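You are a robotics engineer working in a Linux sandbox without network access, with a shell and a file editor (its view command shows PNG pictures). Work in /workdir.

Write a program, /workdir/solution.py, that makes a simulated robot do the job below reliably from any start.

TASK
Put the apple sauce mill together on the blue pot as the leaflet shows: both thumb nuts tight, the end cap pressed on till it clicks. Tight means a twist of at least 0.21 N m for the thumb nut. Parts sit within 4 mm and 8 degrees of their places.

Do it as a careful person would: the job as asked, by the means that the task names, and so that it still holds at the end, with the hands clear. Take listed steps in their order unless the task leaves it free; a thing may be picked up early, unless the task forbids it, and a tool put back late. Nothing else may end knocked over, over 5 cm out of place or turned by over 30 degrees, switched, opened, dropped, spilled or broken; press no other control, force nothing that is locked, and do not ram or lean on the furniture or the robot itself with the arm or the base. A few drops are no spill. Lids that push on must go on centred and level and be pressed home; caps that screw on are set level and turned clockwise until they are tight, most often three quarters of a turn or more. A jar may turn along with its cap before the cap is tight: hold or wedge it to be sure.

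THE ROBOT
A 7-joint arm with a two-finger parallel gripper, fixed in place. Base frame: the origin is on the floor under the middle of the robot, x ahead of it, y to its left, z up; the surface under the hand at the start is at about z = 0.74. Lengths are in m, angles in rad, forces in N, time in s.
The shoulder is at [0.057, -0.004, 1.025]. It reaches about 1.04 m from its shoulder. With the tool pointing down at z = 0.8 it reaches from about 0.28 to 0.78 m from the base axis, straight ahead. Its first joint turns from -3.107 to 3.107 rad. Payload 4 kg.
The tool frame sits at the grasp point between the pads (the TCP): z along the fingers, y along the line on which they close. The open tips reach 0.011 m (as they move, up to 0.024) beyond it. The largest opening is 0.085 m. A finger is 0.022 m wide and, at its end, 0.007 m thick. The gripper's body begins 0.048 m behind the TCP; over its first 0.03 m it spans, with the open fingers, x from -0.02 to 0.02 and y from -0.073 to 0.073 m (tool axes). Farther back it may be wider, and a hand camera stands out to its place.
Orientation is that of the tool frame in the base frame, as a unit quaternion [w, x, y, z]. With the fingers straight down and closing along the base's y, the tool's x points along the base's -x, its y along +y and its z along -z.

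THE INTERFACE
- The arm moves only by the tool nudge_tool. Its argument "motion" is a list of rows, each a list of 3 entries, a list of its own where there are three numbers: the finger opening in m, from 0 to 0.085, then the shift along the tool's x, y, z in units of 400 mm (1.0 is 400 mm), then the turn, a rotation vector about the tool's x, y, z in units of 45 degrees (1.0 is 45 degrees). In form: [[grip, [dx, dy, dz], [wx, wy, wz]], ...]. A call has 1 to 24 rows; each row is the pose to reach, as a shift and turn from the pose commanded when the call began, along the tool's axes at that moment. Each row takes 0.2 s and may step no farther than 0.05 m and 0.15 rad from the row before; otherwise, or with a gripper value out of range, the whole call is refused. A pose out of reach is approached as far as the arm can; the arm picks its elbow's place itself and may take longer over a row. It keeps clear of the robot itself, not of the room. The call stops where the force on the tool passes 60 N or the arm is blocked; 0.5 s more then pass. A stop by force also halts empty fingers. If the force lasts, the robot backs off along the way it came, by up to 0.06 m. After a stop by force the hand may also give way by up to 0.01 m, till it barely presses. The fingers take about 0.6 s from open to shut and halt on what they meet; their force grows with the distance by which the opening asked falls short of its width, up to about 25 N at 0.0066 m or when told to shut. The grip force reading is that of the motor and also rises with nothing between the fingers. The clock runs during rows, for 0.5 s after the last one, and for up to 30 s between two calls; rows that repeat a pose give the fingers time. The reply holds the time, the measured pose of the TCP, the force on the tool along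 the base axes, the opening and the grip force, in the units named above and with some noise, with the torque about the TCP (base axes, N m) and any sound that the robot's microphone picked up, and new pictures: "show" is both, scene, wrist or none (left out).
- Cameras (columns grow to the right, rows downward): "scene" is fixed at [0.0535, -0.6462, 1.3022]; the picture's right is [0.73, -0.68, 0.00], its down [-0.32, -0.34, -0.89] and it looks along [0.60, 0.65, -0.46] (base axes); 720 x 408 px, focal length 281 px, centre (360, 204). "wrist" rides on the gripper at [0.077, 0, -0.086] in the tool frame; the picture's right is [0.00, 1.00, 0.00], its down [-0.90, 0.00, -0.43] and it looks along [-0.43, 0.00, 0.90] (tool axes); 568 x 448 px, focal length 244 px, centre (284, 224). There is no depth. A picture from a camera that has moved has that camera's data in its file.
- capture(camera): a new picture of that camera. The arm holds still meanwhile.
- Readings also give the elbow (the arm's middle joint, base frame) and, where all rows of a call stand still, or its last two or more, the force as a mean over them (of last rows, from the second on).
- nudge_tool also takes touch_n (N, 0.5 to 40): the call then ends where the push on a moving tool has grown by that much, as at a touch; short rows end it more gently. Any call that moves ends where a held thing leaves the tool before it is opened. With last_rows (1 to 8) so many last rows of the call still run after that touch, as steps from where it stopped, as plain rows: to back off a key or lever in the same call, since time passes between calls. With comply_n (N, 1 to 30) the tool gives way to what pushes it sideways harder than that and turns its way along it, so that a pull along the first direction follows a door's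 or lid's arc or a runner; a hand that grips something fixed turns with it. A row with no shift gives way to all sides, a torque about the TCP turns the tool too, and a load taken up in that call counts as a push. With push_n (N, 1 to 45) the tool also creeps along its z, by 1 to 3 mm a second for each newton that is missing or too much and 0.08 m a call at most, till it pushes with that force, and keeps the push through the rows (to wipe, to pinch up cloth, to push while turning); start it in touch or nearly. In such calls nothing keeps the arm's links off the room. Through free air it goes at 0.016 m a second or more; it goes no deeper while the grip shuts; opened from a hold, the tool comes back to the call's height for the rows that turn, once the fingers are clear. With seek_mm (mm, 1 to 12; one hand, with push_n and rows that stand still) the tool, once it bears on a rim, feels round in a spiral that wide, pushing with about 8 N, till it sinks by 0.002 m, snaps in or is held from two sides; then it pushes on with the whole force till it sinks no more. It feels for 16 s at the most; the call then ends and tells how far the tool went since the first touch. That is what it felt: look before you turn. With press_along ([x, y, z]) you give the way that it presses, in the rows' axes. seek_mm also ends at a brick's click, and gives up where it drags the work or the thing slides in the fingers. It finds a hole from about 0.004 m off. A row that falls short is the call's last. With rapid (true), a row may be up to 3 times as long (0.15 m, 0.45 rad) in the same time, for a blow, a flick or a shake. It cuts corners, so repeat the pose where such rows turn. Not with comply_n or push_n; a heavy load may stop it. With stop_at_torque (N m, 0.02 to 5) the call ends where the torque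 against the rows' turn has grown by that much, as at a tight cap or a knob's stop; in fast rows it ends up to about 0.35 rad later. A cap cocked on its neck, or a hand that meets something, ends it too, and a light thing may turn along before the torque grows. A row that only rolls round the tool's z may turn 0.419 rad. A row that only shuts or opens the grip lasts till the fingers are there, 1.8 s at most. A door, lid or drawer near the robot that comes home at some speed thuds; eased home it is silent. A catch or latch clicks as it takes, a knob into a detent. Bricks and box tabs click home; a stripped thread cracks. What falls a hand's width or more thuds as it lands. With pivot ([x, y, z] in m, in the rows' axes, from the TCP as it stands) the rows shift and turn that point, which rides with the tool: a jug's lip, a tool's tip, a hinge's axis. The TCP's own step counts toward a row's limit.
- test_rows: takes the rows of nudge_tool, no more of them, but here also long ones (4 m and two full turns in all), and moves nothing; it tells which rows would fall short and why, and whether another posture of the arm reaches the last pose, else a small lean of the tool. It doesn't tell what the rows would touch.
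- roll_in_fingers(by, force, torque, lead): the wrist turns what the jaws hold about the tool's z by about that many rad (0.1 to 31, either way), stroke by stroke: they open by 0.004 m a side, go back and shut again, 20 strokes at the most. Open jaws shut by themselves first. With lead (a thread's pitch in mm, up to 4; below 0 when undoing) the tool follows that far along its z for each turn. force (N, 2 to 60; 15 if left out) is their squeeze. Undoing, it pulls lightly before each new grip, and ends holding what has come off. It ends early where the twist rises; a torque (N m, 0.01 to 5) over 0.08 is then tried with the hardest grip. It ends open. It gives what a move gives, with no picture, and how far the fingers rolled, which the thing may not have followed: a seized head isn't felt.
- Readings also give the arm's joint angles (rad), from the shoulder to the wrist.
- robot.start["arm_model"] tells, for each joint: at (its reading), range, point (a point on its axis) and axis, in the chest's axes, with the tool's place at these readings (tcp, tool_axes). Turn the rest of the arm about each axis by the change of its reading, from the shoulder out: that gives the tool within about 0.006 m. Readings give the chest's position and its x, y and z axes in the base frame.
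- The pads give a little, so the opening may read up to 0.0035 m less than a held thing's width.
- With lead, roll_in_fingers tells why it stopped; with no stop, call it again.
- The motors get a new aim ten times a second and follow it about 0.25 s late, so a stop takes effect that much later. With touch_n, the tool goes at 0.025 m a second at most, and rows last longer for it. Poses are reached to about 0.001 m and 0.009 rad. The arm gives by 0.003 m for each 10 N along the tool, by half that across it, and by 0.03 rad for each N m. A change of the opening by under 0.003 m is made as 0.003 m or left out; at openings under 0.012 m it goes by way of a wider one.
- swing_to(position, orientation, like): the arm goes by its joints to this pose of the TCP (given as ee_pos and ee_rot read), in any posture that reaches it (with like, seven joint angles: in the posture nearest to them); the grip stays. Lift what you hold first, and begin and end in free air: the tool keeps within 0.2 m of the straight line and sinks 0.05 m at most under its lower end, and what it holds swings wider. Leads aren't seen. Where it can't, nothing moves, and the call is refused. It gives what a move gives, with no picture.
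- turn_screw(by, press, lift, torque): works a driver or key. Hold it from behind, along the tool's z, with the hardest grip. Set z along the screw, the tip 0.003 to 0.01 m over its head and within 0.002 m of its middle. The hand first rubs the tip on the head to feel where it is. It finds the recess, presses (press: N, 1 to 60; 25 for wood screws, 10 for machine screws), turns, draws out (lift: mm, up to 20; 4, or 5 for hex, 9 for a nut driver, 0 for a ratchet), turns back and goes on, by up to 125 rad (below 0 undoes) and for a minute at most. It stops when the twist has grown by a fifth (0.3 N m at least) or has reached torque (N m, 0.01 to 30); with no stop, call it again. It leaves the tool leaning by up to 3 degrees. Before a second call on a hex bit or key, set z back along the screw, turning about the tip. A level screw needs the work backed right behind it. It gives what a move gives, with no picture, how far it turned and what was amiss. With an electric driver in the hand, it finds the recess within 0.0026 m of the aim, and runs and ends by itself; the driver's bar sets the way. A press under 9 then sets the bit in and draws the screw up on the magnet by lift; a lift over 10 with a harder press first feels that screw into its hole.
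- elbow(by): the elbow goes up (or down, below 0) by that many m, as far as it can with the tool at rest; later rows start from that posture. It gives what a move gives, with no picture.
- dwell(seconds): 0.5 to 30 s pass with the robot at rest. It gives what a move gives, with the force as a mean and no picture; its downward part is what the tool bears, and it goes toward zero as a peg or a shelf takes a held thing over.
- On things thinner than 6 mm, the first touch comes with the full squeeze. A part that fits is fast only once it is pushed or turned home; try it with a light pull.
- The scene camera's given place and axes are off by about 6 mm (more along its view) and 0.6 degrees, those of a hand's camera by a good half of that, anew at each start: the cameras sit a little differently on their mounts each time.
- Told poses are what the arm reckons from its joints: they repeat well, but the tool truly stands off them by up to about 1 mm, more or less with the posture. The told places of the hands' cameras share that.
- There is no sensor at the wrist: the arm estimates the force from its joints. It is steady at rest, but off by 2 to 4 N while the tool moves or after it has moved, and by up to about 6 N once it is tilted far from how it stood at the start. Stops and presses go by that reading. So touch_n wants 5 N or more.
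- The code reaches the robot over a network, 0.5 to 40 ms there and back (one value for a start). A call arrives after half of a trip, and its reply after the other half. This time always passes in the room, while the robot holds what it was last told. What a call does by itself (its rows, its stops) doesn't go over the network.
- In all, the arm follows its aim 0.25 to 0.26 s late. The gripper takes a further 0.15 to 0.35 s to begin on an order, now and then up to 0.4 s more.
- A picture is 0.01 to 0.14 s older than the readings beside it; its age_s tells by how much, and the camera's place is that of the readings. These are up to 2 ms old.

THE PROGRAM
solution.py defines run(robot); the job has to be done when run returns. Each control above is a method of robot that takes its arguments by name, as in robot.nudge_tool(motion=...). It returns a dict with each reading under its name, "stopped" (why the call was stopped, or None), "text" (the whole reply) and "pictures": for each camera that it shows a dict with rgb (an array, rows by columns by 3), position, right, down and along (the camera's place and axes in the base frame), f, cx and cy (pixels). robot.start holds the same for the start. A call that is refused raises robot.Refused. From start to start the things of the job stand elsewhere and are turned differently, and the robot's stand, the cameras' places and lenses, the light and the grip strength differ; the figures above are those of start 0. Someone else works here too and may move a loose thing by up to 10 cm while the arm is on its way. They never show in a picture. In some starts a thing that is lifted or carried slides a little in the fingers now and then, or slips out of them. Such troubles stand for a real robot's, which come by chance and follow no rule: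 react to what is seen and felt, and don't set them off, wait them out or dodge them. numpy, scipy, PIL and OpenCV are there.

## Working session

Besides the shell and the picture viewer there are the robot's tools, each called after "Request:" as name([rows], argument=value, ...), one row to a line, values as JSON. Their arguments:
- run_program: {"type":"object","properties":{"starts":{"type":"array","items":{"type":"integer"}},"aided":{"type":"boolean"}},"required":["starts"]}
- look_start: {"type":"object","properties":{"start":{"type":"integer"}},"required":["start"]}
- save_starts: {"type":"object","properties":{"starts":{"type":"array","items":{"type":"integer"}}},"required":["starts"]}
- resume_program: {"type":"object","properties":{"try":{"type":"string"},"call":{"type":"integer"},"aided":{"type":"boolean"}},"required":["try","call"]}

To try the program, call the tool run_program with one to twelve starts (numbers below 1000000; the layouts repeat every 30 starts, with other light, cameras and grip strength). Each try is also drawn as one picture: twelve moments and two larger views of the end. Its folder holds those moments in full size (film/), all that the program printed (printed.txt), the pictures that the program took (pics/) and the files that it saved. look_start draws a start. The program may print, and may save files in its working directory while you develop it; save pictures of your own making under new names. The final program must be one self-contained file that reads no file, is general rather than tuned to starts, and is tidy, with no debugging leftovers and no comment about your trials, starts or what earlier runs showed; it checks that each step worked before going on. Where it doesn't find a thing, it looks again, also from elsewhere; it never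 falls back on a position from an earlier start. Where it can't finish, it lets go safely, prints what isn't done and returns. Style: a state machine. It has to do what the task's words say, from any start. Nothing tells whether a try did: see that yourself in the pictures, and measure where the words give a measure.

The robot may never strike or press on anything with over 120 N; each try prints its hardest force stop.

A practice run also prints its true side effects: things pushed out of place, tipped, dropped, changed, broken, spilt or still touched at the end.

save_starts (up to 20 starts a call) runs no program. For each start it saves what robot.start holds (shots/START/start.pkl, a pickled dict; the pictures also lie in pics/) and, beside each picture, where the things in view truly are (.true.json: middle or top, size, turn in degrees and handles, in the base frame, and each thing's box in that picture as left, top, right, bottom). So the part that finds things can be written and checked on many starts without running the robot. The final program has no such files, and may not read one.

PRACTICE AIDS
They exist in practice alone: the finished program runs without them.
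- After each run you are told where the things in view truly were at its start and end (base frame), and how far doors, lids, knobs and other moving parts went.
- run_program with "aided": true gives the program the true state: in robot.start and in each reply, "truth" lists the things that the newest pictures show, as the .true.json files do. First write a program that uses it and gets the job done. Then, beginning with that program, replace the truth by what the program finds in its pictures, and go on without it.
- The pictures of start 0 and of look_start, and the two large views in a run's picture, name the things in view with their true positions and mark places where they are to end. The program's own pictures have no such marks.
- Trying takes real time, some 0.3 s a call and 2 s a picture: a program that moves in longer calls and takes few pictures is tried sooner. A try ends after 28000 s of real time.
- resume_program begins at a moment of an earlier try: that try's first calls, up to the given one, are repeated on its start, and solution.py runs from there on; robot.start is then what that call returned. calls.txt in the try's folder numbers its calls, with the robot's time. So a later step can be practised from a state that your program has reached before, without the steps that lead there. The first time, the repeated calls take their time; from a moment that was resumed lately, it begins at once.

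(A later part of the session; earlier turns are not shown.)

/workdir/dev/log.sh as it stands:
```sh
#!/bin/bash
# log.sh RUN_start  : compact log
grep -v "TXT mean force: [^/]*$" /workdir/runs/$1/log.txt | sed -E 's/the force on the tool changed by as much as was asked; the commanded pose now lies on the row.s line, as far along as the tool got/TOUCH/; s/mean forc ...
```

Request:
run_program(starts=[60,61,62,63,64,65,66,67,68,69])

```text
start 60: the program ran to its end; ended at 900 s after 330 calls; force stops 0; side effects: none; picture: runs/028_start60/film.png
truly, at the start (base frame, m): mill pot middle [0.744, 0.126, 0.813], turned 5.0 degrees; mill hopper middle [0.753, 0.446, 0.773], turned 169.0 degrees; sieve disc middle [0.523, -0.247, 0.75], turned 115.0 degrees; mill rotor middle [0.557, -0.052, 0.787], turned -170.0 degrees; spacer sleeve middle [0.642, 0.282, 0.755], turned 8.0 degrees; bridge bar middle [0.461, 0.048, 0.745], turned 173.0 degrees; mill crank middle [0.768, -0.014, 0.761], turned -168.0 degrees; thumb nut middle [0.568, 0.442, 0.749], turned -31.0 degrees; thumb nut middle [0.437, 0.259, 0.749], turned -161.0 degrees; end cap middle [0.708, -0.21, 0.748], turned -94.0 degrees; rotor rest middle [0.765, -0.105, 0.756], turned -90.0 degrees
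truly, at the end (base frame, m): mill pot middle [0.628, 0.045, 0.813], turned 2.0 degrees; mill hopper middle [0.629, 0.046, 0.832], turned -177.0 degrees; sieve disc middle [0.628, 0.045, 0.812], turned 164.0 degrees; mill rotor middle [0.628, 0.045, 0.855], turned -177.0 degrees; spacer sleeve middle [0.627, 0.045, 0.849], turned -17.0 degrees; bridge bar middle [0.629, 0.045, 0.87], turned -178.0 degrees; mill crank middle [0.594, 0.043, 0.899], turned -177.0 degrees; thumb nut middle [0.732, 0.05, 0.884], turned -97.0 degrees; thumb nut middle [0.525, 0.041, 0.884], turned 148.0 degrees; end cap middle [0.627, 0.045, 0.901], turned -75.0 degrees; rotor rest middle [0.765, -0.105, 0.756], turned -90.0 degrees; topping spoon middle [0.825, -0.29, 0.809], turned -90.0 degrees; topping spoon middle [0.825, -0.34, 0.809], turned -90.0 degrees; apple sauce mill leaflet middle [0.989, 0.076, 0.873], turned -92.0 degrees; topping spoon middle [0.825, -0.39, 0.809], turned -90.0 degrees; spoon block middle [0.825, -0.395, 0.755], turned -90.0 degrees
the mill is together, both nuts are tight and the cap has clicked

start 61: the program ran to its end; ended at 1953 s after 319 calls; force stops 0; side effects: none; picture: runs/028_start61/film.png
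truly, at the start (base frame, m): mill pot middle [0.695, 0.096, 0.813], turned -91.0 degrees; mill hopper middle [0.756, 0.415, 0.773], turned -87.0 degrees; sieve disc middle [0.447, 0.018, 0.75], turned 31.0 degrees; mill rotor middle [0.83, -0.054, 0.787], turned 72.0 degrees; spacer sleeve middle [0.509, 0.152, 0.755], turned -125.0 degrees; bridge bar middle [0.58, 0.1, 0.745], turned -90.0 degrees; mill crank middle [0.645, -0.196, 0.761], turned 80.0 degrees; thumb nut middle [0.403, 0.166, 0.749], turned 150.0 degrees; thumb nut middle [0.443, 0.353, 0.749], turned 110.0 degrees; end cap middle [0.629, -0.123, 0.748], turned 96.0 degrees
truly, at the end (base frame, m): mill pot middle [0.693, 0.094, 0.813], turned -95.0 degrees; mill hopper middle [0.694, 0.093, 0.832], turned -95.0 degrees; sieve disc middle [0.693, 0.094, 0.812], turned 40.0 degrees; mill rotor middle [0.693, 0.094, 0.854], turned 86.0 degrees; spacer sleeve middle [0.693, 0.094, 0.849], turned -138.0 degrees; bridge bar middle [0.693, 0.094, 0.87], turned -95.0 degrees; mill crank middle [0.645, -0.196, 0.761], turned 80.0 degrees; thumb nut middle [0.685, -0.01, 0.884], turned 65.0 degrees; thumb nut middle [0.443, 0.353, 0.749], turned 110.0 degrees; end cap middle [0.629, -0.123, 0.748], turned 96.0 degrees; rotor rest middle [0.756, -0.081, 0.756], turned -99.0 degrees
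tighten: the first nut has not come tight
tighten: the first nut has not come tight
tighten: the first nut has not come tight
tighten: the first nut has not come tight
not done: fit the second nut, fit the crank, fit the cap, tighten the first nut

start 62: the program ran to its end; ended at 610 s after 355 calls; force stops 0; side effects: none; picture: runs/028_start62/film.png
truly, at the start (base frame, m): mill pot middle [0.69, 0.099, 0.813], turned 139.0 degrees; mill hopper middle [0.651, 0.424, 0.773], turned -78.0 degrees; sieve disc middle [0.58, -0.105, 0.75], turned -90.0 degrees; mill rotor middle [0.658, -0.128, 0.781], turned -118.0 degrees; spacer sleeve middle [0.513, 0.453, 0.755], turned 20.0 degrees; bridge bar middle [0.383, 0.11, 0.745], turned 96.0 degrees; mill crank middle [0.666, -0.211, 0.761], turned 36.0 degrees; thumb nut middle [0.45, 0.161, 0.749], turned -79.0 degrees; end cap middle [0.456, -0.159, 0.748], turned 41.0 degrees; rotor rest middle [0.715, -0.105, 0.756], turned -90.0 degrees; topping spoon middle [0.775, -0.29, 0.809], turned -90.0 degrees; topping spoon middle [0.775, -0.39, 0.809], turned -90.0 degrees; caddy deck middle [0.615, -0.458, 0.754], turned -90.0 degrees; spoon block middle [0.775, -0.395, 0.755], turned -90.0 degrees
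truly, at the end (base frame, m): mill pot middle [0.655, 0.421, 0.813], turned 121.0 degrees; mill hopper middle [0.661, 0.42, 0.815], turned -75.0 degrees; sieve disc middle [0.58, -0.105, 0.75], turned -90.0 degrees; mill rotor middle [0.658, -0.128, 0.781], turned -118.0 degrees; spacer sleeve middle [0.513, 0.453, 0.755], turned 20.0 degrees; bridge bar middle [0.383, 0.11, 0.745], turned 96.0 degrees; thumb nut middle [0.45, 0.161, 0.749], turned -79.0 degrees; thumb nut middle [0.455, 0.461, 0.749], turned -71.0 degrees; end cap middle [0.456, -0.159, 0.748], turned 41.0 degrees; rotor rest middle [0.715, -0.105, 0.756], turned -90.0 degrees; apple sauce mill leaflet middle [0.945, 0.016, 0.873], turned -91.0 degrees
seat: the hopper does not sit in the fingers as it should
set_down: stopped in row 2: the arm was blocked (hand on something outside); the commanded pose is now the mea
survey: the mill is not to be seen
survey: the mill is not to be seen
survey: the mill is not to be seen
survey: the mill is not to be seen
survey: the mill is not to be seen
survey: the mill is not to be seen
survey: the mill is not to be seen
survey: the mill is not to be seen
survey: the mill is not to be seen
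survey: the mill is not to be seen
survey: the mill is not to be seen
survey: the mill is not to be seen
survey: the mill is not to be seen
not done: fit the hopper, fit the disc, fit the rotor, fit the sleeve, fit the bar, fit the first nut, fit the

start 63: the program ran to its end; ended at 1621 s after 588 calls; force stops 0; side effects: none; picture: runs/028_start63/film.png
truly, at the start (base frame, m): mill pot middle [0.697, 0.047, 0.813], turned -91.0 degrees; mill hopper middle [0.781, 0.427, 0.773], turned 11.0 degrees; sieve disc middle [0.471, -0.168, 0.75], turned -87.0 degrees; mill rotor middle [0.726, -0.241, 0.781], turned -157.0 degrees; spacer sleeve middle [0.606, 0.324, 0.755], turned -111.0 degrees; bridge bar middle [0.478, 0.043, 0.745], turned -143.0 degrees; mill crank middle [0.633, -0.316, 0.761], turned -83.0 degrees; thumb nut middle [0.49, 0.214, 0.749], turned -136.0 degrees; thumb nut middle [0.514, 0.389, 0.749], turned -105.0 degrees; end cap middle [0.615, -0.182, 0.748], turned 172.0 degrees
truly, at the end (base frame, m): mill pot middle [0.697, 0.047, 0.813], turned -91.0 degrees; mill hopper middle [0.697, 0.048, 0.832], turned -92.0 degrees; sieve disc middle [0.697, 0.047, 0.812], turned -79.0 degrees; mill rotor middle [0.697, 0.047, 0.855], turned -92.0 degrees; spacer sleeve middle [0.698, 0.047, 0.849], turned 165.0 degrees; bridge bar middle [0.697, 0.047, 0.87], turned -91.0 degrees; mill crank middle [0.697, 0.013, 0.899], turned -91.0 degrees; thumb nut middle [0.7, 0.151, 0.884], turned -176.0 degrees; thumb nut middle [0.694, -0.057, 0.884], turned 159.0 degrees; end cap middle [0.697, 0.046, 0.901], turned -155.0 degrees; rotor rest middle [0.768, -0.143, 0.756], turned -54.0 degrees; apple sauce mill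 leaflet middle [0.963, 0.036, 0.873], turned -95.0 degrees; topping spoon middle [0.825, -0.34, 0.809], turned -90.0 degrees; topping spoon middle [0.825, -0.39, 0.809], turned -90.0 degrees
grasp: stopped in row 6: the held thing left the tool; the commanded pose is now the measured one
approach: the sleeve is not where it was
tighten: the second nut has not come tight
carry: the held thing left the tool; the commanded pose is now the measured one
approach: stopped in row 11: the force on the tool changed by as much as was asked; the commanded pose now lie
carry: the held thing left the tool; the commanded pose is now the measured one
the mill is together, both nuts are tight and the cap has clicked

start 64: the program ran to its end; ended at 2395 s after 460 calls; force stops 0; side effects: none; picture: runs/028_start64/film.png
truly, at the start (base frame, m): mill pot middle [0.711, 0.232, 0.813], turned 98.0 degrees; mill hopper middle [0.725, 0.511, 0.773], turned -84.0 degrees; sieve disc middle [0.502, -0.049, 0.75], turned -120.0 degrees; mill rotor middle [0.554, -0.065, 0.781], turned 87.0 degrees; spacer sleeve middle [0.487, 0.528, 0.755], turned 126.0 degrees; bridge bar middle [0.515, 0.282, 0.745], turned -110.0 degrees; mill crank middle [0.571, -0.175, 0.761], turned 167.0 degrees; thumb nut middle [0.841, 0.312, 0.749], turned 128.0 degrees; thumb nut middle [0.594, 0.466, 0.749], turned 174.0 degrees; end cap middle [0.606, -0.01, 0.748], turned 21.0 degrees
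truly, at the end (base frame, m): mill pot middle [0.676, 0.205, 0.813], turned 92.0 degrees; mill hopper middle [0.677, 0.204, 0.832], turned -88.0 degrees; sieve disc middle [0.677, 0.204, 0.812], turned -90.0 degrees; mill rotor middle [0.677, 0.204, 0.855], turned 92.0 degrees; spacer sleeve middle [0.677, 0.204, 0.849], turned 97.0 degrees; bridge bar middle [0.676, 0.204, 0.87], turned -87.0 degrees; mill crank middle [0.678, 0.17, 0.899], turned -88.0 degrees; thumb nut middle [0.681, 0.101, 0.884], turned 75.0 degrees; thumb nut middle [0.672, 0.309, 0.884], turned 120.0 degrees; end cap middle [0.677, 0.203, 0.901], turned 40.0 degrees; rotor rest middle [0.765, -0.005, 0.756], turned -90.0 degrees; topping spoon middle [0.825, -0.19, 0.809], turned -90.0 degrees; topping spoon middle [0.825, -0.24, 0.809], turned -90.0 degrees; topping spoon middle [0.825, -0.29, 0.809], turned -90.0 degrees; spoon block middle [0.825, -0.295, 0.755], turned -90.0 degrees; topping spoon middle [0.825, -0.34, 0.809], turned -90.0 degrees
tighten: the first nut has not come tight
tighten: the first nut has not come tight
tighten: the first nut has not come tight
tighten: the second nut has not come tight
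the mill is together, both nuts are tight and the cap has clicked

start 65: the program ran to its end; ended at 1069 s after 395 calls; force stops 0; side effects: none; picture: runs/028_start65/film.png
truly, at the start (base frame, m): mill pot middle [0.757, 0.152, 0.813], turned -79.0 degrees; mill hopper middle [0.778, 0.448, 0.773], turned 95.0 degrees; sieve disc middle [0.619, -0.175, 0.75], turned 166.0 degrees; mill rotor middle [0.628, -0.215, 0.79], turned -12.0 degrees; spacer sleeve middle [0.578, 0.389, 0.755], turned 138.0 degrees; bridge bar middle [0.508, 0.167, 0.745], turned 71.0 degrees; mill crank middle [0.698, -0.034, 0.761], turned -18.0 degrees; thumb nut middle [0.485, 0.351, 0.749], turned 33.0 degrees; thumb nut middle [0.614, 0.036, 0.749], turned -40.0 degrees; end cap middle [0.72, -0.106, 0.748], turned 95.0 degrees
truly, at the end (base frame, m): mill pot middle [0.716, 0.117, 0.813], turned -81.0 degrees; mill hopper middle [0.717, 0.118, 0.832], turned 99.0 degrees; sieve disc middle [0.715, 0.117, 0.812], turned 159.0 degrees; mill rotor middle [0.716, 0.116, 0.855], turned 99.0 degrees; spacer sleeve middle [0.715, 0.116, 0.849], turned 118.0 degrees; bridge bar middle [0.716, 0.117, 0.87], turned 99.0 degrees; mill crank middle [0.721, 0.083, 0.899], turned -81.0 degrees; thumb nut middle [0.733, 0.015, 0.884], turned -41.0 degrees; thumb nut middle [0.699, 0.22, 0.884], turned -85.0 degrees; end cap middle [0.716, 0.116, 0.901], turned 121.0 degrees; rotor rest middle [0.815, -0.105, 0.756], turned -90.0 degrees; topping spoon middle [0.875, -0.29, 0.809], turned -90.0 degrees; topping spoon middle [0.875, -0.34, 0.809], turned -90.0 degrees
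seat: the hopper does not sit in the fingers as it should
grasp: stopped in row 4: the held thing left the tool; the commanded pose is now the measured one
the mill is together, both nuts are tight and the cap has clicked

start 66: the program ran to its end; ended at 1051 s after 381 calls; force stops 0; side effects: none; picture: runs/028_start66/film.png
truly, at the start (base frame, m): mill pot middle [0.755, 0.15, 0.813], turned -90.0 degrees; mill hopper middle [0.773, 0.467, 0.773], turned -86.0 degrees; sieve disc middle [0.604, -0.12, 0.75], turned -117.0 degrees; mill rotor middle [0.615, 0.104, 0.787], turned 52.0 degrees; spacer sleeve middle [0.647, 0.199, 0.755], turned -58.0 degrees; bridge bar middle [0.535, 0.2, 0.745], turned -94.0 degrees; mill crank middle [0.547, -0.255, 0.761], turned 15.0 degrees; thumb nut middle [0.637, 0.405, 0.749], turned -128.0 degrees; thumb nut middle [0.584, 0.489, 0.749], turned 140.0 degrees; end cap middle [0.749, -0.241, 0.748], turned 157.0 degrees; caddy deck middle [0.715, -0.408, 0.754], turned -90.0 degrees; topping spoon middle [0.875, -0.24, 0.809], turned -90.0 degrees; topping spoon middle [0.875, -0.29, 0.809], turned -90.0 degrees; rotor rest middle [0.815, -0.055, 0.756], turned -90.0 degrees
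truly, at the end (base frame, m): mill pot middle [0.712, 0.073, 0.813], turned -93.0 degrees; mill hopper middle [0.713, 0.073, 0.832], turned -93.0 degrees; sieve disc middle [0.713, 0.072, 0.812], turned -100.0 degrees; mill rotor middle [0.713, 0.073, 0.855], turned 87.0 degrees; spacer sleeve middle [0.713, 0.072, 0.849], turned -77.0 degrees; bridge bar middle [0.712, 0.072, 0.87], turned -93.0 degrees; mill crank middle [0.714, 0.107, 0.899], turned 88.0 degrees; thumb nut middle [0.707, -0.031, 0.884], turned 172.0 degrees; thumb nut middle [0.718, 0.176, 0.884], turned 87.0 degrees; end cap middle [0.713, 0.074, 0.901], turned -152.0 degrees; rotor rest middle [0.815, -0.055, 0.756], turned -90.0 degrees; topping spoon middle [0.875, -0.24, 0.809], turned -90.0 degrees; topping spoon middle [0.875, -0.29, 0.809], turned -90.0 degrees; topping spoon middle [0.875, -0.34, 0.809], turned -90.0 degrees; spoon block middle [0.875, -0.345, 0.755], turned -90.0 degrees; caddy deck middle [0.715, -0.408, 0.754], turned -90.0 degrees
carry: stopped in row 6: the held thing left the tool; the commanded pose is now the measured one
carry: stopped in row 7: the held thing left the tool; the commanded pose is now the measured one
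the mill is together, both nuts are tight and the cap has clicked

start 67: the program ran to its end; ended at 1132 s after 437 calls; force stops 0; side effects: none; picture: runs/028_start67/film.png
truly, at the start (base frame, m): mill pot middle [0.686, 0.049, 0.813], turned -90.0 degrees; mill hopper middle [0.691, 0.405, 0.773], turned -82.0 degrees; sieve disc middle [0.412, -0.116, 0.75], turned -164.0 degrees; mill rotor middle [0.447, -0.019, 0.787], turned 89.0 degrees; spacer sleeve middle [0.504, 0.179, 0.755], turned -102.0 degrees; bridge bar middle [0.446, 0.149, 0.745], turned 83.0 degrees; mill crank middle [0.593, -0.21, 0.761], turned 114.0 degrees; thumb nut middle [0.568, 0.173, 0.749], turned 46.0 degrees; thumb nut middle [0.383, 0.283, 0.749], turned -59.0 degrees; end cap middle [0.751, -0.275, 0.748], turned 142.0 degrees
truly, at the end (base frame, m): mill pot middle [0.686, 0.049, 0.813], turned -90.0 degrees; mill hopper middle [0.687, 0.048, 0.832], turned -90.0 degrees; sieve disc middle [0.687, 0.048, 0.812], turned -132.0 degrees; mill rotor middle [0.687, 0.048, 0.854], turned 90.0 degrees; spacer sleeve middle [0.688, 0.048, 0.849], turned -112.0 degrees; bridge bar middle [0.687, 0.049, 0.87], turned 90.0 degrees; mill crank middle [0.688, 0.014, 0.899], turned -89.0 degrees; thumb nut middle [0.686, 0.153, 0.884], turned 18.0 degrees; thumb nut middle [0.687, -0.055, 0.884], turned -139.0 degrees; end cap middle [0.687, 0.048, 0.901], turned 175.0 degrees; rotor rest middle [0.724, -0.154, 0.756], turned -86.0 degrees; apple sauce mill leaflet middle [0.918, -0.022, 0.873], turned -83.0 degrees; topping spoon middle [0.775, -0.34, 0.809], turned -90.0 degrees; topping spoon middle [0.775, -0.39, 0.809], turned -90.0 degrees
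carry: stopped in row 7: the held thing left the tool; the commanded pose is now the measured one
grasp: stopped in row 6: the held thing left the tool; the commanded pose is now the measured one
carry: the held thing left the tool; the commanded pose is now the measured one
the mill is together, both nuts are tight and the cap has clicked

start 68: the program ran to its end; ended at 879 s after 300 calls; force stops 0; side effects: none; picture: runs/028_start68/film.png
truly, at the start (base frame, m): mill pot middle [0.636, 0.106, 0.813], turned -73.0 degrees; mill hopper middle [0.693, 0.461, 0.773], turned 89.0 degrees; sieve disc middle [0.368, 0.061, 0.75], turned -59.0 degrees; mill rotor middle [0.393, -0.149, 0.787], turned 30.0 degrees; spacer sleeve middle [0.409, 0.33, 0.755], turned 110.0 degrees; bridge bar middle [0.486, 0.045, 0.745], turned -89.0 degrees; mill crank middle [0.391, -0.263, 0.761], turned 114.0 degrees; thumb nut middle [0.633, 0.306, 0.749], turned -98.0 degrees; thumb nut middle [0.48, 0.3, 0.749], turned 123.0 degrees; end cap middle [0.593, -0.155, 0.748], turned -63.0 degrees
truly, at the end (base frame, m): mill pot middle [0.636, 0.106, 0.813], turned -74.0 degrees; mill hopper middle [0.637, 0.106, 0.832], turned 106.0 degrees; sieve disc middle [0.636, 0.105, 0.812], turned -64.0 degrees; mill rotor middle [0.636, 0.106, 0.855], turned 106.0 degrees; spacer sleeve middle [0.636, 0.105, 0.849], turned 76.0 degrees; bridge bar middle [0.637, 0.105, 0.87], turned -74.0 degrees; mill crank middle [0.626, 0.138, 0.899], turned 107.0 degrees; thumb nut middle [0.607, 0.206, 0.884], turned -131.0 degrees; thumb nut middle [0.666, 0.006, 0.884], turned 88.0 degrees; end cap middle [0.636, 0.106, 0.901], turned -39.0 degrees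; rotor rest middle [0.665, -0.105, 0.756], turned -90.0 degrees; topping spoon middle [0.725, -0.29, 0.809], turned -90.0 degrees; apple sauce mill leaflet middle [0.879, 0.09, 0.873], turned -89.0 degrees; topping spoon middle [0.725, -0.34, 0.809], turned -90.0 degrees; topping spoon middle [0.725, -0.39, 0.809], turned -90.0 degrees; spoon block middle [0.725, -0.395, 0.755], turned -90.0 degrees
approach: the second nut is not where it was
the mill is together, both nuts are tight and the cap has clicked

start 69: the program ran to its end; ended at 1130 s after 429 calls; force stops 0; side effects: none; picture: runs/028_start69/film.png
truly, at the start (base frame, m): mill pot middle [0.644, -0.207, 0.813], turned -96.0 degrees; mill hopper middle [0.663, 0.124, 0.773], turned -89.0 degrees; sieve disc middle [0.409, -0.563, 0.75], turned 175.0 degrees; mill rotor middle [0.685, -0.52, 0.755], turned -22.0 degrees; spacer sleeve middle [0.498, -0.095, 0.755], turned 101.0 degrees; bridge bar middle [0.422, -0.3, 0.745], turned -120.0 degrees; mill crank middle [0.544, -0.476, 0.761], turned -116.0 degrees; thumb nut middle [0.326, -0.001, 0.749], turned 175.0 degrees; thumb nut middle [0.736, -0.039, 0.749], turned 129.0 degrees; end cap middle [0.611, -0.562, 0.748], turned 114.0 degrees
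truly, at the end (base frame, m): mill pot middle [0.644, -0.207, 0.813], turned -96.0 degrees; mill hopper middle [0.644, -0.207, 0.832], turned -96.0 degrees; sieve disc middle [0.645, -0.208, 0.812], turned -128.0 degrees; mill rotor middle [0.645, -0.208, 0.855], turned -97.0 degrees; bridge bar middle [0.644, -0.208, 0.87], turned -96.0 degrees; mill crank middle [0.64, -0.243, 0.899], turned -97.0 degrees; thumb nut middle [0.633, -0.311, 0.884], turned 178.0 degrees; thumb nut middle [0.656, -0.104, 0.884], turned 96.0 degrees; end cap middle [0.645, -0.209, 0.901], turned 139.0 degrees; apple sauce mill leaflet middle [0.896, -0.247, 0.873], turned -89.0 degrees; rotor rest middle [0.642, -0.398, 0.756], turned -84.0 degrees
carry: stopped in row 6: the held thing left the tool; the commanded pose is now the measured one
the mill is together, both nuts are tight and the cap has clicked
```

```bash
cd /workdir; dev/log.sh 028_start61 420 | grep -A32 "TIGHTEN" | head -70
```

```text
[309 #180] TIGHTEN 
[313 #184] mill v 54 [-0.1 -0.1 -0. ] share 0.66
[378 #186] TXT fingers rolled: 15.533 / strokes: 6 | z906.9 F [2.1 -1.8 0.2] w42.0
[451 #187] TXT fingers rolled: 15.708 / strokes: 6 | z905.6 F [0.2 -0.7 1.3] w42.0
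[540 #188] TXT fingers rolled: 11.641 / strokes: 9 | z905.5 F [1. 0.3 -0.5] w42.3
[580 #189] TXT fingers rolled: 4.224 / strokes: 5 / stopped: the twist at the wrist rose to the torque asked for | z905.9 F [1.3 1.1 2.2] w41.1
[635 #190] TXT fingers rolled: 6.72 / strokes: 6 / stopped: the twist at the wrist rose to the torque asked for | z906.2 F [0.3 -0.5 2.2] w42.8
[690 #191] TXT fingers rolled: 6.353 / strokes: 6 / stopped: the twist at the wrist rose to the torque asked for | z907.9 F [1. 0.3 2.6] w42.0
[751 #192] TXT fingers rolled: 9.966 / strokes: 7 | z908.4 F [1. 0.4 4.4] w42.0
[754 #194] >>> tighten: the first nut has not come tight
[754 #194] RECOVER 
[758 #196] SURVEY 
[789 #215] search hopper 0.48 [695.6 94.2 798.3] lean 0 yaw -92
[789 #215] mill v 60 [0.4 -0.7 -0.4] share 0.60
[789 #215] mill v 60 [-0.4 0.9 0.4] share 0.60
[789 #215] conf cap v 60 [0.2 -0.1 0. 0. 0. 0. ] sure 0.67
[789 #215] conf nut v 60 [0.1 -0. 0. 0. 0. 0. ] sure 0.68
[789 #215] conf crank v 60 [-0. -0.1 0. 0. 0. -0.2] sure 0.52
[789 #215] found {'pot': [695, 95, 740], 'cap': [630, -124, 740], 'second nut': [444, 352, 740], 'crank': [641, -228, 740]} cpu 5
[789 #215] TIGHTEN 
[801 #219] mill v 61 [-0.6 0.3 -0. ] share 0.66
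[860 #221] TXT fingers rolled: 4.154 / strokes: 7 / stopped: the twist at the wrist rose to the torque asked for | z903.6 F [1.3 -0.2 0.8] w42.8
[935 #222] TXT fingers rolled: 13.09 / strokes: 7 / stopped: the twist at the wrist rose to the torque asked for | z903.7 F [-0.6 -1.3 0.8] w42.0
[999 #223] TXT fingers rolled: 7.4 / strokes: 7 / stopped: the twist at the wrist rose to the torque asked for | z904.5 F [0.4 -0.9 1.3] w42.8
[1030 #224] TXT fingers rolled: 3.63 / strokes: 4 / stopped: the twist at the wrist rose to the torque asked for | z905.1 F [0.5 0. 1.7] w41.7
[1064 #225] TXT fingers rolled: 2.321 / strokes: 5 / stopped: the twist at the wrist rose to the torque asked for | z904.8 F [1.2 1. 1.3] w41.7
[1080 #226] TXT fingers rolled: 1.03 / strokes: 2 / stopped: the twist at the wrist rose to the torque asked for | z904.8 F [1.3 -0.6 2.2] w41.7
[1111 #227] TXT fingers rolled: 3.648 / strokes: 4 / stopped: the twist at the wrist rose to the torque asked for | z905.6 F [1.1 -2.4 2.8] w41.7
[1113 #229] >>> tighten: the first nut has not come tight
[1113 #229] RECOVER 
[1117 #231] SURVEY 
[1142 #250] search hopper 0.49 [694.7 93.8 798.4] lean 1 yaw -94
[1142 #250] mill v 67 [-0.4 -0.9 -1.7] share 0.59
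[1142 #250] mill v 67 [-0.5 0.7 0.6] share 0.59
[1142 #250] conf cap v 67 [0.2 0.1 0. 0. 0. 0. ] sure 0.67
[1142 #250] conf nut v 67 [0.1 0.1 0. 0. 0. 0. ] sure 0.69
[1142 #250] conf crank v 67 [-0. 0.2 0. 0. 0. -0.1] sure 0.52
[1142 #250] found {'pot': [694, 94, 740], 'cap': [630, -124, 740], 'second nut': [444, 352, 740], 'crank': [641, -227, 740]} cpu 5
[1142 #250] TIGHTEN 
[1154 #254] mill v 68 [-0.4 0.2 -0. ] share 0.66
[1173 #256] TXT fingers rolled: 0.908 / strokes: 2 / stopped: the twist at the wrist rose to the torque asked for | z902.9 F [-0.4 -1.6 1.8] w41.7
[1215 #257] TXT fingers rolled: 3.159 / strokes: 6 / stopped: the twist at the wrist rose to the torque asked for | z903.0 F [0.5 -0.4 2.7] w41.1
[1275 #258] TXT fingers rolled: 7.138 / strokes: 8 | z903.7 F [1.7 -0.3 2. ] w42.3
[1321 #259] TXT fingers rolled: 6.266 / strokes: 5 / stopped: the twist at the wrist rose to the torque asked for | z904.8 F [2. 0.3 0.7] w41.7
[1357 #260] TXT fingers rolled: 2.304 / strokes: 5 / stopped: the twist at the wrist rose to the torque asked for | z905.1 F [0.8 0.3 0.7] w41.1
[1388 #261] TXT fingers rolled: 3.142 / strokes: 4 / stopped: the twist at the wrist rose to the torque asked for | z905.5 F [2.3 -1.2 1.1] w42.0
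[1446 #262] TXT fingers rolled: 5.201 / strokes: 8 / stopped: the twist at the wrist rose to the torque asked for | z906.1 F [2.3 -1.3 0.2] w42.0
[1449 #264] >>> tighten: the first nut has not come tight
[1449 #264] RECOVER 
[1453 #266] SURVEY 
[1478 #285] search hopper 0.50 [694. 93.3 798.4] lean 0 yaw -94
[1478 #285] mill v 74 [-0.1 -0.4 -0.9] share 0.60
[1478 #285] mill v 74 [-0.3 1. 0.5] share 0.60
[1478 #285] conf cap v 74 [-0.3 0. 0. 0. 0. 0. ] sure 0.68
[1478 #285] conf nut v 74 [-0.1 0. 0. 0. 0. 0. ] sure 0.69
[1478 #285] conf crank v 74 [-0. -0. 0. 0. 0. 0.2] sure 0.53
[1478 #285] found {'pot': [694, 94, 740], 'cap': [630, -124, 740], 'second nut': [444, 352, 740], 'crank': [641, -228, 740]} cpu 5
[1478 #285] TIGHTEN 
[1490 #289] mill v 75 [-0.4 0.2 -0. ] share 0.66
[1520 #291] TXT fingers rolled: 3.142 / strokes: 4 / stopped: the twist at the wrist rose to the torque asked for | z903.8 F [0.2 -1. 1. ] w41.7
[1587 #292] TXT fingers rolled: 7.278 / strokes: 9 | z903.2 F [0.2 -0.6 -0.9] w41.7
[1661 #293] TXT fingers rolled: 8.5 / strokes: 8 | z904.6 F [0.3 -1.5 -0.3] w41.7
[1733 #294] TXT fingers rolled: 5.323 / strokes: 7 | z905.2 F [1.9 -1.5 -1.7] w41.7
[1794 #295] TXT fingers rolled: 6.859 / strokes: 8 / stopped: the twist at the wrist rose to the torque asked for | z906.9 F [1.3 -0.5 0.9] w42.0
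[1854 #296] TXT fingers rolled: 7.854 / strokes: 6 | z907.4 F [-0.3 -2. 1.3] w42.3
[1916 #297] TXT fingers rolled: 10.821 / strokes: 5 | z907.7 F [1.5 -0.2 0. ] w41.1
[1918 #299] >>> tighten: the first nut has not come tight
[1918 #299] RECOVER 
[1922 #301] SURVEY 
[1953 #320] search hopper 0.49 [694.3 92.5 798.2] lean 0 yaw -95
```

```bash
cd /workdir; for s in 60 63 64 65 66 67 68 69; do echo "== $s"; dev/log.sh 028_start$s 420 | grep "fingers rolled\|TIGHTEN" | sed -E 's/TXT fingers rolled: //; s/stopped: the twist at the wrist rose to the torque asked for/TORQ/; s/strokes: //; s/F \[.*\]//' | tr '\n' ';' | cut -c1-1500; echo; done; ls runs/028_start61; tail -30 runs/028_start61/calls.txt | cut -c1-250
```

```text
== 60
[376 #226] TIGHTEN ;[446 #232] 16.232 / 6 | z905.8  w41.1;[506 #233] 12.566 / 5 | z904.0  w41.1;[559 #234] 8.762 / 5 / TORQ | z903.2  w41.1;[571 #235] 0.017 / 2 / TORQ | z903.2  w41.1;[601 #257] TIGHTEN ;[672 #263] 15.533 / 6 | z907.2  w41.1;[745 #264] 15.533 / 6 | z905.8  w41.1;[795 #265] 6.946 / 5 / TORQ | z904.7  w41.1;[808 #266] 0.017 / 2 / TORQ | z904.8  w41.1;

== 63
[429 #236] TIGHTEN ;[498 #242] 15.533 / 6 | z907.6  w41.2;[570 #243] 15.708 / 6 | z905.8  w41.2;[630 #244] 7.47 / 6 | z905.0  w41.2;[642 #245] 0.035 / 2 / TORQ | z905.3  w41.2;[673 #267] TIGHTEN ;[741 #272] 15.533 / 6 | z907.7  w41.2;[812 #273] 15.708 / 6 | z906.9  w41.2;[861 #274] 6.51 / 5 / TORQ | z906.6  w41.6;[874 #275] 0.367 / 2 / TORQ | z906.6  w41.6;[936 #276] 6.231 / 7 | z907.3  w41.2;[1003 #277] 8.395 / 7 / TORQ | z907.4  w41.6;[1055 #278] 6.353 / 7 / TORQ | z907.3  w41.6;[1088 #301] TIGHTEN ;[1115 #307] 0.017 / 2 / TORQ | z902.2  w41.2;

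== 64
[377 #219] TIGHTEN ;[447 #224] 15.533 / 6 | z907.1  w41.6;[519 #225] 15.708 / 6 | z905.5  w41.6;[574 #226] 8.203 / 5 / TORQ | z904.9  w41.6;[643 #227] 9.442 / 7 / TORQ | z905.9  w41.6;[730 #228] 11.851 / 8 / TORQ | z907.0  w41.6;[763 #229] 4.677 / 4 / TORQ | z907.2  w41.2;[812 #230] 5.306 / 6 / TORQ | z907.5  w42.8;[844 #253] TIGHTEN ;[872 #259] 0.367 / 2 / TORQ | z903.6  w41.6;[919 #260] 6.772 / 5 / TORQ | z904.2  w42.0;[931 #261] 0.367 / 2 / TORQ | z904.3  w42.4;[961 #262] 2.601 / 4 / TORQ | z904.5  w41.6;[1031 #263] 9.407 / 7 / TORQ | z905.4  w40.8;[1083 #264] 4.468 / 6 / TORQ | z905.9  w41.6;[1099 #265] 1.012 / 2 / TORQ | z905.6  w41.6;[1130 #288] TIGHTEN ;[1206 #294] 3.142 / 9 / TORQ | z904.3  w41.2;[1242 #295] 3.002 / 5 / TORQ | z904.3  w42.0;[1302 #296] 7.121 / 8 | z904.1  w42.4;[1333 #297] 0.995 / 4 / TORQ | z904.8  w41.6;[1393 #298] 7.837 / 8 | z905.1  w41.6;[1423 #299] 2.042 / 4 / TORQ | z905.3  w41.6;[1459 #300] 3.176 / 5 / TORQ | z905.6  w41.2;[1490 #323] TIGHTEN ;[1584 #329] 7.365 / 9 | z903.6  w41.2;[1615 #330] 4.136 / 4 / TORQ | z904.1  w41.6;[1627 #331] 0.017 / 2 / TORQ | z904.1  w41.6;[1654 #354] TIGHTEN ;[1723 #359] 15.359 / 6 | z908.1  w41.2;[1795 #360] 15.708 / 6 | z905.4  w41.2;[1846 #361] 6.946 / 5 / TORQ | z904.7  w41.6;[1918 #362] 9.023 / 8 / TORQ | z905.1  w41.6;[1950 #363] 4.625 / 4 / TORQ | z905.6  w41.6;[2000 #364] 8.378 / 5 / TORQ | z906.1  w41.6;[2077 #365] 10.507 / 7 | z906.1  w41.6;[2109 #388] TIGHTEN ;[2136 #394] 0.855 / 2 / TORQ | z903.4  w41

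== 65
[517 #291] TIGHTEN ;[585 #296] 15.533 / 6 | z907.2  w41.2;[644 #297] 12.566 / 5 | z905.5  w41.2;[708 #298] 9.652 / 6 / TORQ | z904.3  w41.2;[720 #299] 0.017 / 2 / TORQ | z904.3  w41.2;[749 #321] TIGHTEN ;[823 #327] 15.359 / 6 | z907.5  w41.2;[895 #328] 15.882 / 6 | z905.6  w41.2;[944 #329] 6.51 / 5 / TORQ | z904.2  w41.2;[956 #330] 0.017 / 2 / TORQ | z904.3  w41.2;

== 66
[490 #279] TIGHTEN ;[558 #284] 15.533 / 6 | z906.9  w41.1;[630 #285] 15.708 / 6 | z904.3  w41.1;[679 #286] 6.51 / 5 / TORQ | z904.3  w41.1;[701 #287] 0.995 / 4 / TORQ | z904.4  w41.1;[713 #288] 0.017 / 2 / TORQ | z904.4  w41.6;[742 #310] TIGHTEN ;[810 #315] 15.359 / 6 | z906.9  w41.1;[882 #316] 15.708 / 6 | z904.8  w41.1;[932 #317] 6.964 / 5 / TORQ | z904.0  w41.1;[944 #318] 0.017 / 2 / TORQ | z904.0  w41.1;

== 67
[356 #209] TIGHTEN ;[424 #214] 15.533 / 6 | z905.8  w41.6;[496 #215] 15.708 / 6 | z903.8  w41.6;[548 #216] 6.946 / 5 / TORQ | z903.6  w41.9;[559 #217] 0.017 / 2 / TORQ | z903.7  w41.3;[656 #278] TIGHTEN ;[726 #284] 15.708 / 6 | z906.3  w41.3;[799 #285] 15.708 / 6 | z904.2  w41.3;[848 #286] 6.493 / 5 / TORQ | z903.7  w41.3;[860 #287] 0.017 / 2 / TORQ | z903.7  w41.3;

== 68
[266 #161] TIGHTEN ;[335 #166] 15.708 / 6 | z906.8  w41.6;[407 #167] 15.708 / 6 | z905.6  w41.3;[476 #168] 10.612 / 6 | z904.3  w41.3;[488 #169] 0.035 / 2 / TORQ | z904.5  w41.6;[579 #227] TIGHTEN ;[647 #232] 15.708 / 6 | z906.8  w41.3;[706 #233] 12.566 / 5 | z905.8  w41.3;[769 #234] 9.652 / 6 / TORQ | z904.1  w41.3;[780 #235] 0.017 / 2 / TORQ | z904.0  w41.3;

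== 69
[406 #229] TIGHTEN ;[474 #234] 15.708 / 6 | z905.5  w41.2;[534 #235] 12.566 / 5 | z903.4  w41.2;[598 #236] 9.634 / 6 / TORQ | z901.2  w41.2;[609 #237] 0.0 / 2 / TORQ | z901.0  w41.2;[638 #259] TIGHTEN ;[710 #264] 15.533 / 6 | z906.3  w41.5;[781 #265] 15.708 / 6 | z902.9  w41.5;[832 #266] 6.964 / 5 / TORQ | z902.0  w41.2;[843 #267] 0.017 / 2 / TORQ | z902.1  w41.2;

calls.txt
film
film.png
log.txt
pics
printed.txt
solution.py
v001.pkl
v002.pkl
v003.pkl
v004.pkl
v005.pkl
v006.pkl
v007.pkl
v008.pkl
v009.pkl
v010.pkl
v011.pkl
v012.pkl
v013.pkl
v014.pkl
v015.pkl
v016.pkl
v017.pkl
v018.pkl
v019.pkl
v020.pkl
v021.pkl
v022.pkl
v023.pkl
v024.pkl
v025.pkl
v026.pkl
v027.pkl
v028.pkl
v029.pkl
v030.pkl
v031.pkl
v032.pkl
v033.pkl
v034.pkl
v035.pkl
v036.pkl
v037.pkl
v038.pkl
v039.pkl
v040.pkl
v041.pkl
v042.pkl
v043.pkl
v044.pkl
v045.pkl
v046.pkl
v047.pkl
v048.pkl
v049.pkl
v050.pkl
v051.pkl
v052.pkl
v053.pkl
v054.pkl
v055.pkl
v056.pkl
v057.pkl
v058.pkl
v059.pkl
v060.pkl
v061.pkl
v062.pkl
v063.pkl
v064.pkl
v065.pkl
v066.pkl
v067.pkl
v068.pkl
v069.pkl
v070.pkl
v071.pkl
v072.pkl
v073.pkl
v074.pkl
v075.pkl
v076.pkl
v077.pkl
v078.pkl
v079.pkl
v080.pkl
v081.pkl
world010.pk
world060.pk
world067.pk
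world074.pk
world081.pk
290 1519.5 s roll_in_fingers
291 1587.3 s roll_in_fingers
292 1661.3 s roll_in_fingers
293 1732.8 s roll_in_fingers
294 1794.2 s roll_in_fingers
295 1854.2 s roll_in_fingers
296 1915.7 s roll_in_fingers
297 1916.7 s nudge_tool
298 1918.2 s nudge_tool
299 1919.5 s nudge_tool
300 1921.7 s nudge_tool
301 1922.8 s nudge_tool
302 1932.3 s swing_to
303 1933.5 s nudge_tool
304 1933.5 s capture
305 1936.7 s swing_to
306 1937.8 s nudge_tool
307 1937.8 s capture
308 1939.4 s swing_to
309 1940.5 s nudge_tool
310 1940.5 s capture
311 1942.3 s swing_to
312 1943.4 s nudge_tool
313 1943.5 s capture
314 1945.4 s swing_to
315 1946.5 s nudge_tool
316 1946.6 s capture
317 1951.8 s swing_to
318 1952.9 s nudge_tool
319 1953.0 s capture
```

```bash
cd /workdir; dev/log.sh 028_start62 260 | sed -n 18,75p; echo; dev/log.sh 028_start65 260 | grep -B12 -A22 "does not sit"
```

```text
[50 #31] search crank 0.25 [641.4 -232.3 755.5] lean 156 yaw 39
[50 #31] search crank 0.44 [592.3 -329.7 754.3] lean 82 yaw -3
[50 #31] search rotor 0.22 [551.3 -645.2 742.1] lean 7 yaw 62
[50 #31] search rotor 0.47 [641.3 -108.3 740.8] lean 33 yaw -118
[50 #31] search rotor 0.22 [865.7 245.2 788. ] lean 113 yaw 1
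[50 #31] search rotor 0.47 [641.3 -108.3 740.8] lean 33 yaw -118
[50 #31] search disc 0.73 [579.9 -105.3 740. ] lean 0 yaw 0
[112 #55] search pot 0.67 [690.5 98.7 740. ] lean 0 yaw 139
[112 #55] mill v 18 [-0. 0.1 -0. ] share 0.61
[112 #55] mill v 18 [0. -0. -0.] share 0.61
[112 #55] conf hopper v 18 [0.2 -0.3 0. 0. 0. -0. ] sure 0.59
[112 #55] conf bar v 18 [-0. -0. 0. 0. 0. -0.] sure 0.83
[112 #55] conf sleeve v 18 [0. -0.1 0. 0. 0. 0. ] sure 0.64
[112 #55] conf cap v 18 [0. 0. 0. 0. 0. 0.] sure 0.64
[112 #55] conf nut v 18 [0. 0. 0. 0. 0. 0.] sure 0.69
[112 #55] conf nut v 18 [0. 0.1 0. 0. 0. 0. ] sure 0.70
[112 #55] conf rotor v 18 [-0.1 0.1 0.1 0. 0. -0.2] sure 0.48
[112 #55] conf disc v 18 [-0. 0.1 0. 0. 0. 0. ] sure 0.73
[112 #55] search crank 0.50 [639.2 -229.9 740. ] lean 0 yaw 35
[112 #55] found {'pot': [691, 99, 740], 'hopper': [651, 424, 740], 'bar': [384, 110, 740], 'sleeve': [514, 453, 740], 'cap': [457, -159, 740], 'first nut': [451, 161, 740], 'second nut': [456, 461, 740], 'rotor': [641, -108, 741, 33], 'disc': [580, -105, 740],
[112 #55] EXAMINE 
[139 #61] conf hopper v 20 [0.3 0.1 0. 0. 0. 0.2] sure 0.54
[139 #61] search hopper 0.54 [651.5 424. 740. ] lean 0 yaw -78
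[139 #61] search hopper 0.55 [651.6 424. 739.7] lean 0 yaw -78
[139 #61] MOVE drag pot pitch 0 cost 1.2 lean 0>0 from [690.5 98.7 740. ] to [657.3 76.3 740. ]
[139 #61] APPROACH pot
[153 #65] mill v 21 [0.1 -0.2 -0. ] share 0.65
[154 #67] mill v 22 [-0. -0.1 -0. ] share 0.71
[158 #69] DRAG 
[161 #70] short by [-0.9 -1.9 0.9]
[164 #72] short by [0.9 2. -1.2]
[193 #85] search pot 0.69 [659.1 76.5 740. ] lean 0 yaw 136
[193 #85] mill v 26 [0.8 -1.7 -2.6] share 0.68
[193 #85] mill v 26 [-0. 0. -0.] share 0.68
[193 #85] MOVE fit hopper pitch 0 cost 0.7 lean 0>0 from [651.4 424. 740. ] to [659.1 76.6 799. ]
[193 #85] APPROACH hopper
[206 #89] conf hopper v 27 [-0.4 -0.5 0. 0. 0. -0.3] sure 0.47
[207 #91] conf hopper v 28 [0.2 -0. 0. 0. 0. 0.1] sure 0.49
[213 #95] held v 29 [-0.1 -0.2 3.1 -0.3 -0.3 -0.6] share 0.13 w2.7
[220 #99] held v 30 [0.5 -1. -0.2 -5.3 3.3 0.9] share 0.18 w3.1
[220 #99] >>> seat: the hopper does not sit in the fingers as it should
[220 #99] RECOVER 
[226 #101] SET_DOWN 
[226 #102] held v 31 [1.9 1.1 14.3 1.5 5. 3.6] share 0.53 w4.3
[227 #103] short by [-7.1 1.3 -12.7]
[229 #104] TXT stops so far: 1 / stopped in row 2: the arm was blocked (hand on something outside); the commanded pose is now the measured one | z849.2 F [3. -6.1 3.9] w6.2
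[229 #104] >>> set_down: stopped in row 2: the arm was blocked (hand on something outside); the commanded pose is now the measured one
[229 #104] RECOVER 
[230 #105] TXT stops so far: 1 | z855.5 F [2.2 -5.9 1. ] w4.7
[230 #106] TXT stops so far: 1 | z859.0 F [6.6 -5.1 0.1] w5.9
[231 #107] TXT stops so far: 1 | z859.0 F [6.6 -5.2 0. ] w5.9
[231 #107] SET_DOWN 
[231 #108] held v 32 [2.3 1.3 15.3 -0.2 8.7 8.5] share 0.56 w5.9
[233 #109] TXT stops so far: 1 | z844.5 F [6.9 -5.3 13.8] w8.2
[233 #109] short by [-4.1 -1.2 -11.6]
[234 #110] TXT stops so far: 1 | z844.4 F [9.3 -5.2 26.3] w8.2
[234 #110] short by [-4.1 -1.3 -11.5]
[235 #111] TXT stops so far: 1 / stopped in row 3: TOUCH | z848.8 F [3.2 -5.7 1.2] w3.9

[101 #44] DRAG 
[104 #45] short by [-1.4 -2.5 0.7]
[108 #47] short by [1.1 3.5 -1.2]
[136 #60] search pot 0.68 [717.7 117.3 740. ] lean 0 yaw -82
[136 #60] mill v 17 [-0.4 -1.2 -2.9] share 0.66
[136 #60] mill v 17 [-0. 0. 0.] share 0.66
[136 #60] MOVE fit hopper pitch 0 cost 0.3 lean 0>0 from [779.3 449.3 740. ] to [717.7 117.4 799. ]
[136 #60] APPROACH hopper
[149 #64] conf hopper v 18 [-0.3 0.2 0. 0. 0. 0.5] sure 0.44
[150 #66] conf hopper v 19 [-0.2 0. 0. 0. 0. 0. ] sure 0.43
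[157 #70] held v 20 [-1.1 -0.9 -0.7 -0.1 0.3 0.4] share 0.15 w2.8
[164 #74] held v 21 [1.7 0.8 0.9 0.1 0.1 -0.8] share 0.12 w4.4
[164 #74] >>> seat: the hopper does not sit in the fingers as it should
[164 #74] RECOVER 
[170 #77] SET_DOWN 
[170 #78] held v 22 [0.2 0.3 -0.2 0.1 0.3 0.1] share 0.13 w4.8
[176 #80] TXT stopped in row 10: TOUCH | z825.5 F [-1.7 -0.1 0.7] w2.4
[176 #80] lowered [0.7 0.6 26.7] stop
[180 #83] conf hopper v 23 [1.9 3.3 0. 0. 0. -0.5] sure 0.12
[180 #83] EXAMINE 
[187 #87] SURVEY 
[215 #105] search pot 0.63 [716.8 117.6 740. ] lean 0 yaw 99
[215 #105] mill v 30 [-0.9 0.3 0.9] share 0.62
[215 #105] mill v 30 [0. 0. -0.] share 0.62
[215 #105] conf hopper v 30 [7.8 4.9 0. 0. 0. -0.1] sure 0.38
[215 #105] conf bar v 30 [-0.4 -0.1 0. 0. 0. 0.1] sure 0.76
[215 #105] conf sleeve v 30 [-0.2 0.2 0. 0. 0. 0. ] sure 0.59
[215 #105] conf cap v 30 [-0.4 0.1 0. 0. 0. 0. ] sure 0.59
[215 #105] conf nut v 30 [-0.1 -0.1 0. 0. 0. 0. ] sure 0.68
[215 #105] conf nut v 30 [-0.1 0.1 0. 0. 0. 0. ] sure 0.65
[215 #105] conf crank v 30 [-0.3 0. 0. 0. 0. 0.3] sure 0.51
[215 #105] conf rotor v 30 [-0.1 0. 0.1 0.2 0.2 -0. ] sure 0.52
[215 #105] conf disc v 30 [-0.3 -0.8 0. 0. 0. 0. ] sure 0.63
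[215 #105] found {'pot': [717, 118, 740], 'hopper': [789, 458, 740], 'bar': [509, 168, 740], 'sleeve': [579, 390, 740], 'cap': [720, -106, 740], 'first nut': [486, 351, 740], 'second nut': [615, 37, 740], 'crank': [667, -23, 740], 'rotor': [629, -215, 743], 'd
[215 #105] MOVE fit hopper pitch 0 cost 0.4 lean 0>0 from [789.3 458.1 740. ] to [716.8 117.6 799. ]
```

```bash
cd /workdir; export OMP_NUM_THREADS=1; cat dev/v.py; python dev/v.py 028_start62 '[29,30,31,32]' 1.0 1; cp pics/a.png pics/b.png; python dev/v.py 028_start65 '[19,20,21,22]' 1.0 1
```

```text
exec(open('/workdir/dev/lib.py').read())
if __name__=='__main__':
    ids=eval(sys.argv[2]);z=float(sys.argv[3]) if len(sys.argv)>3 else 1
    box=eval(sys.argv[5]) if len(sys.argv)>5 else None
    ims=[draw(loadv(sys.argv[1],i),z,len(sys.argv)<5 or sys.argv[4]=='1',box) for i in ids]
    cv2.imwrite('/workdir/pics/a.png',grid(ims,min(len(ims),max(1,1750//ims[0].shape[1]))))
```

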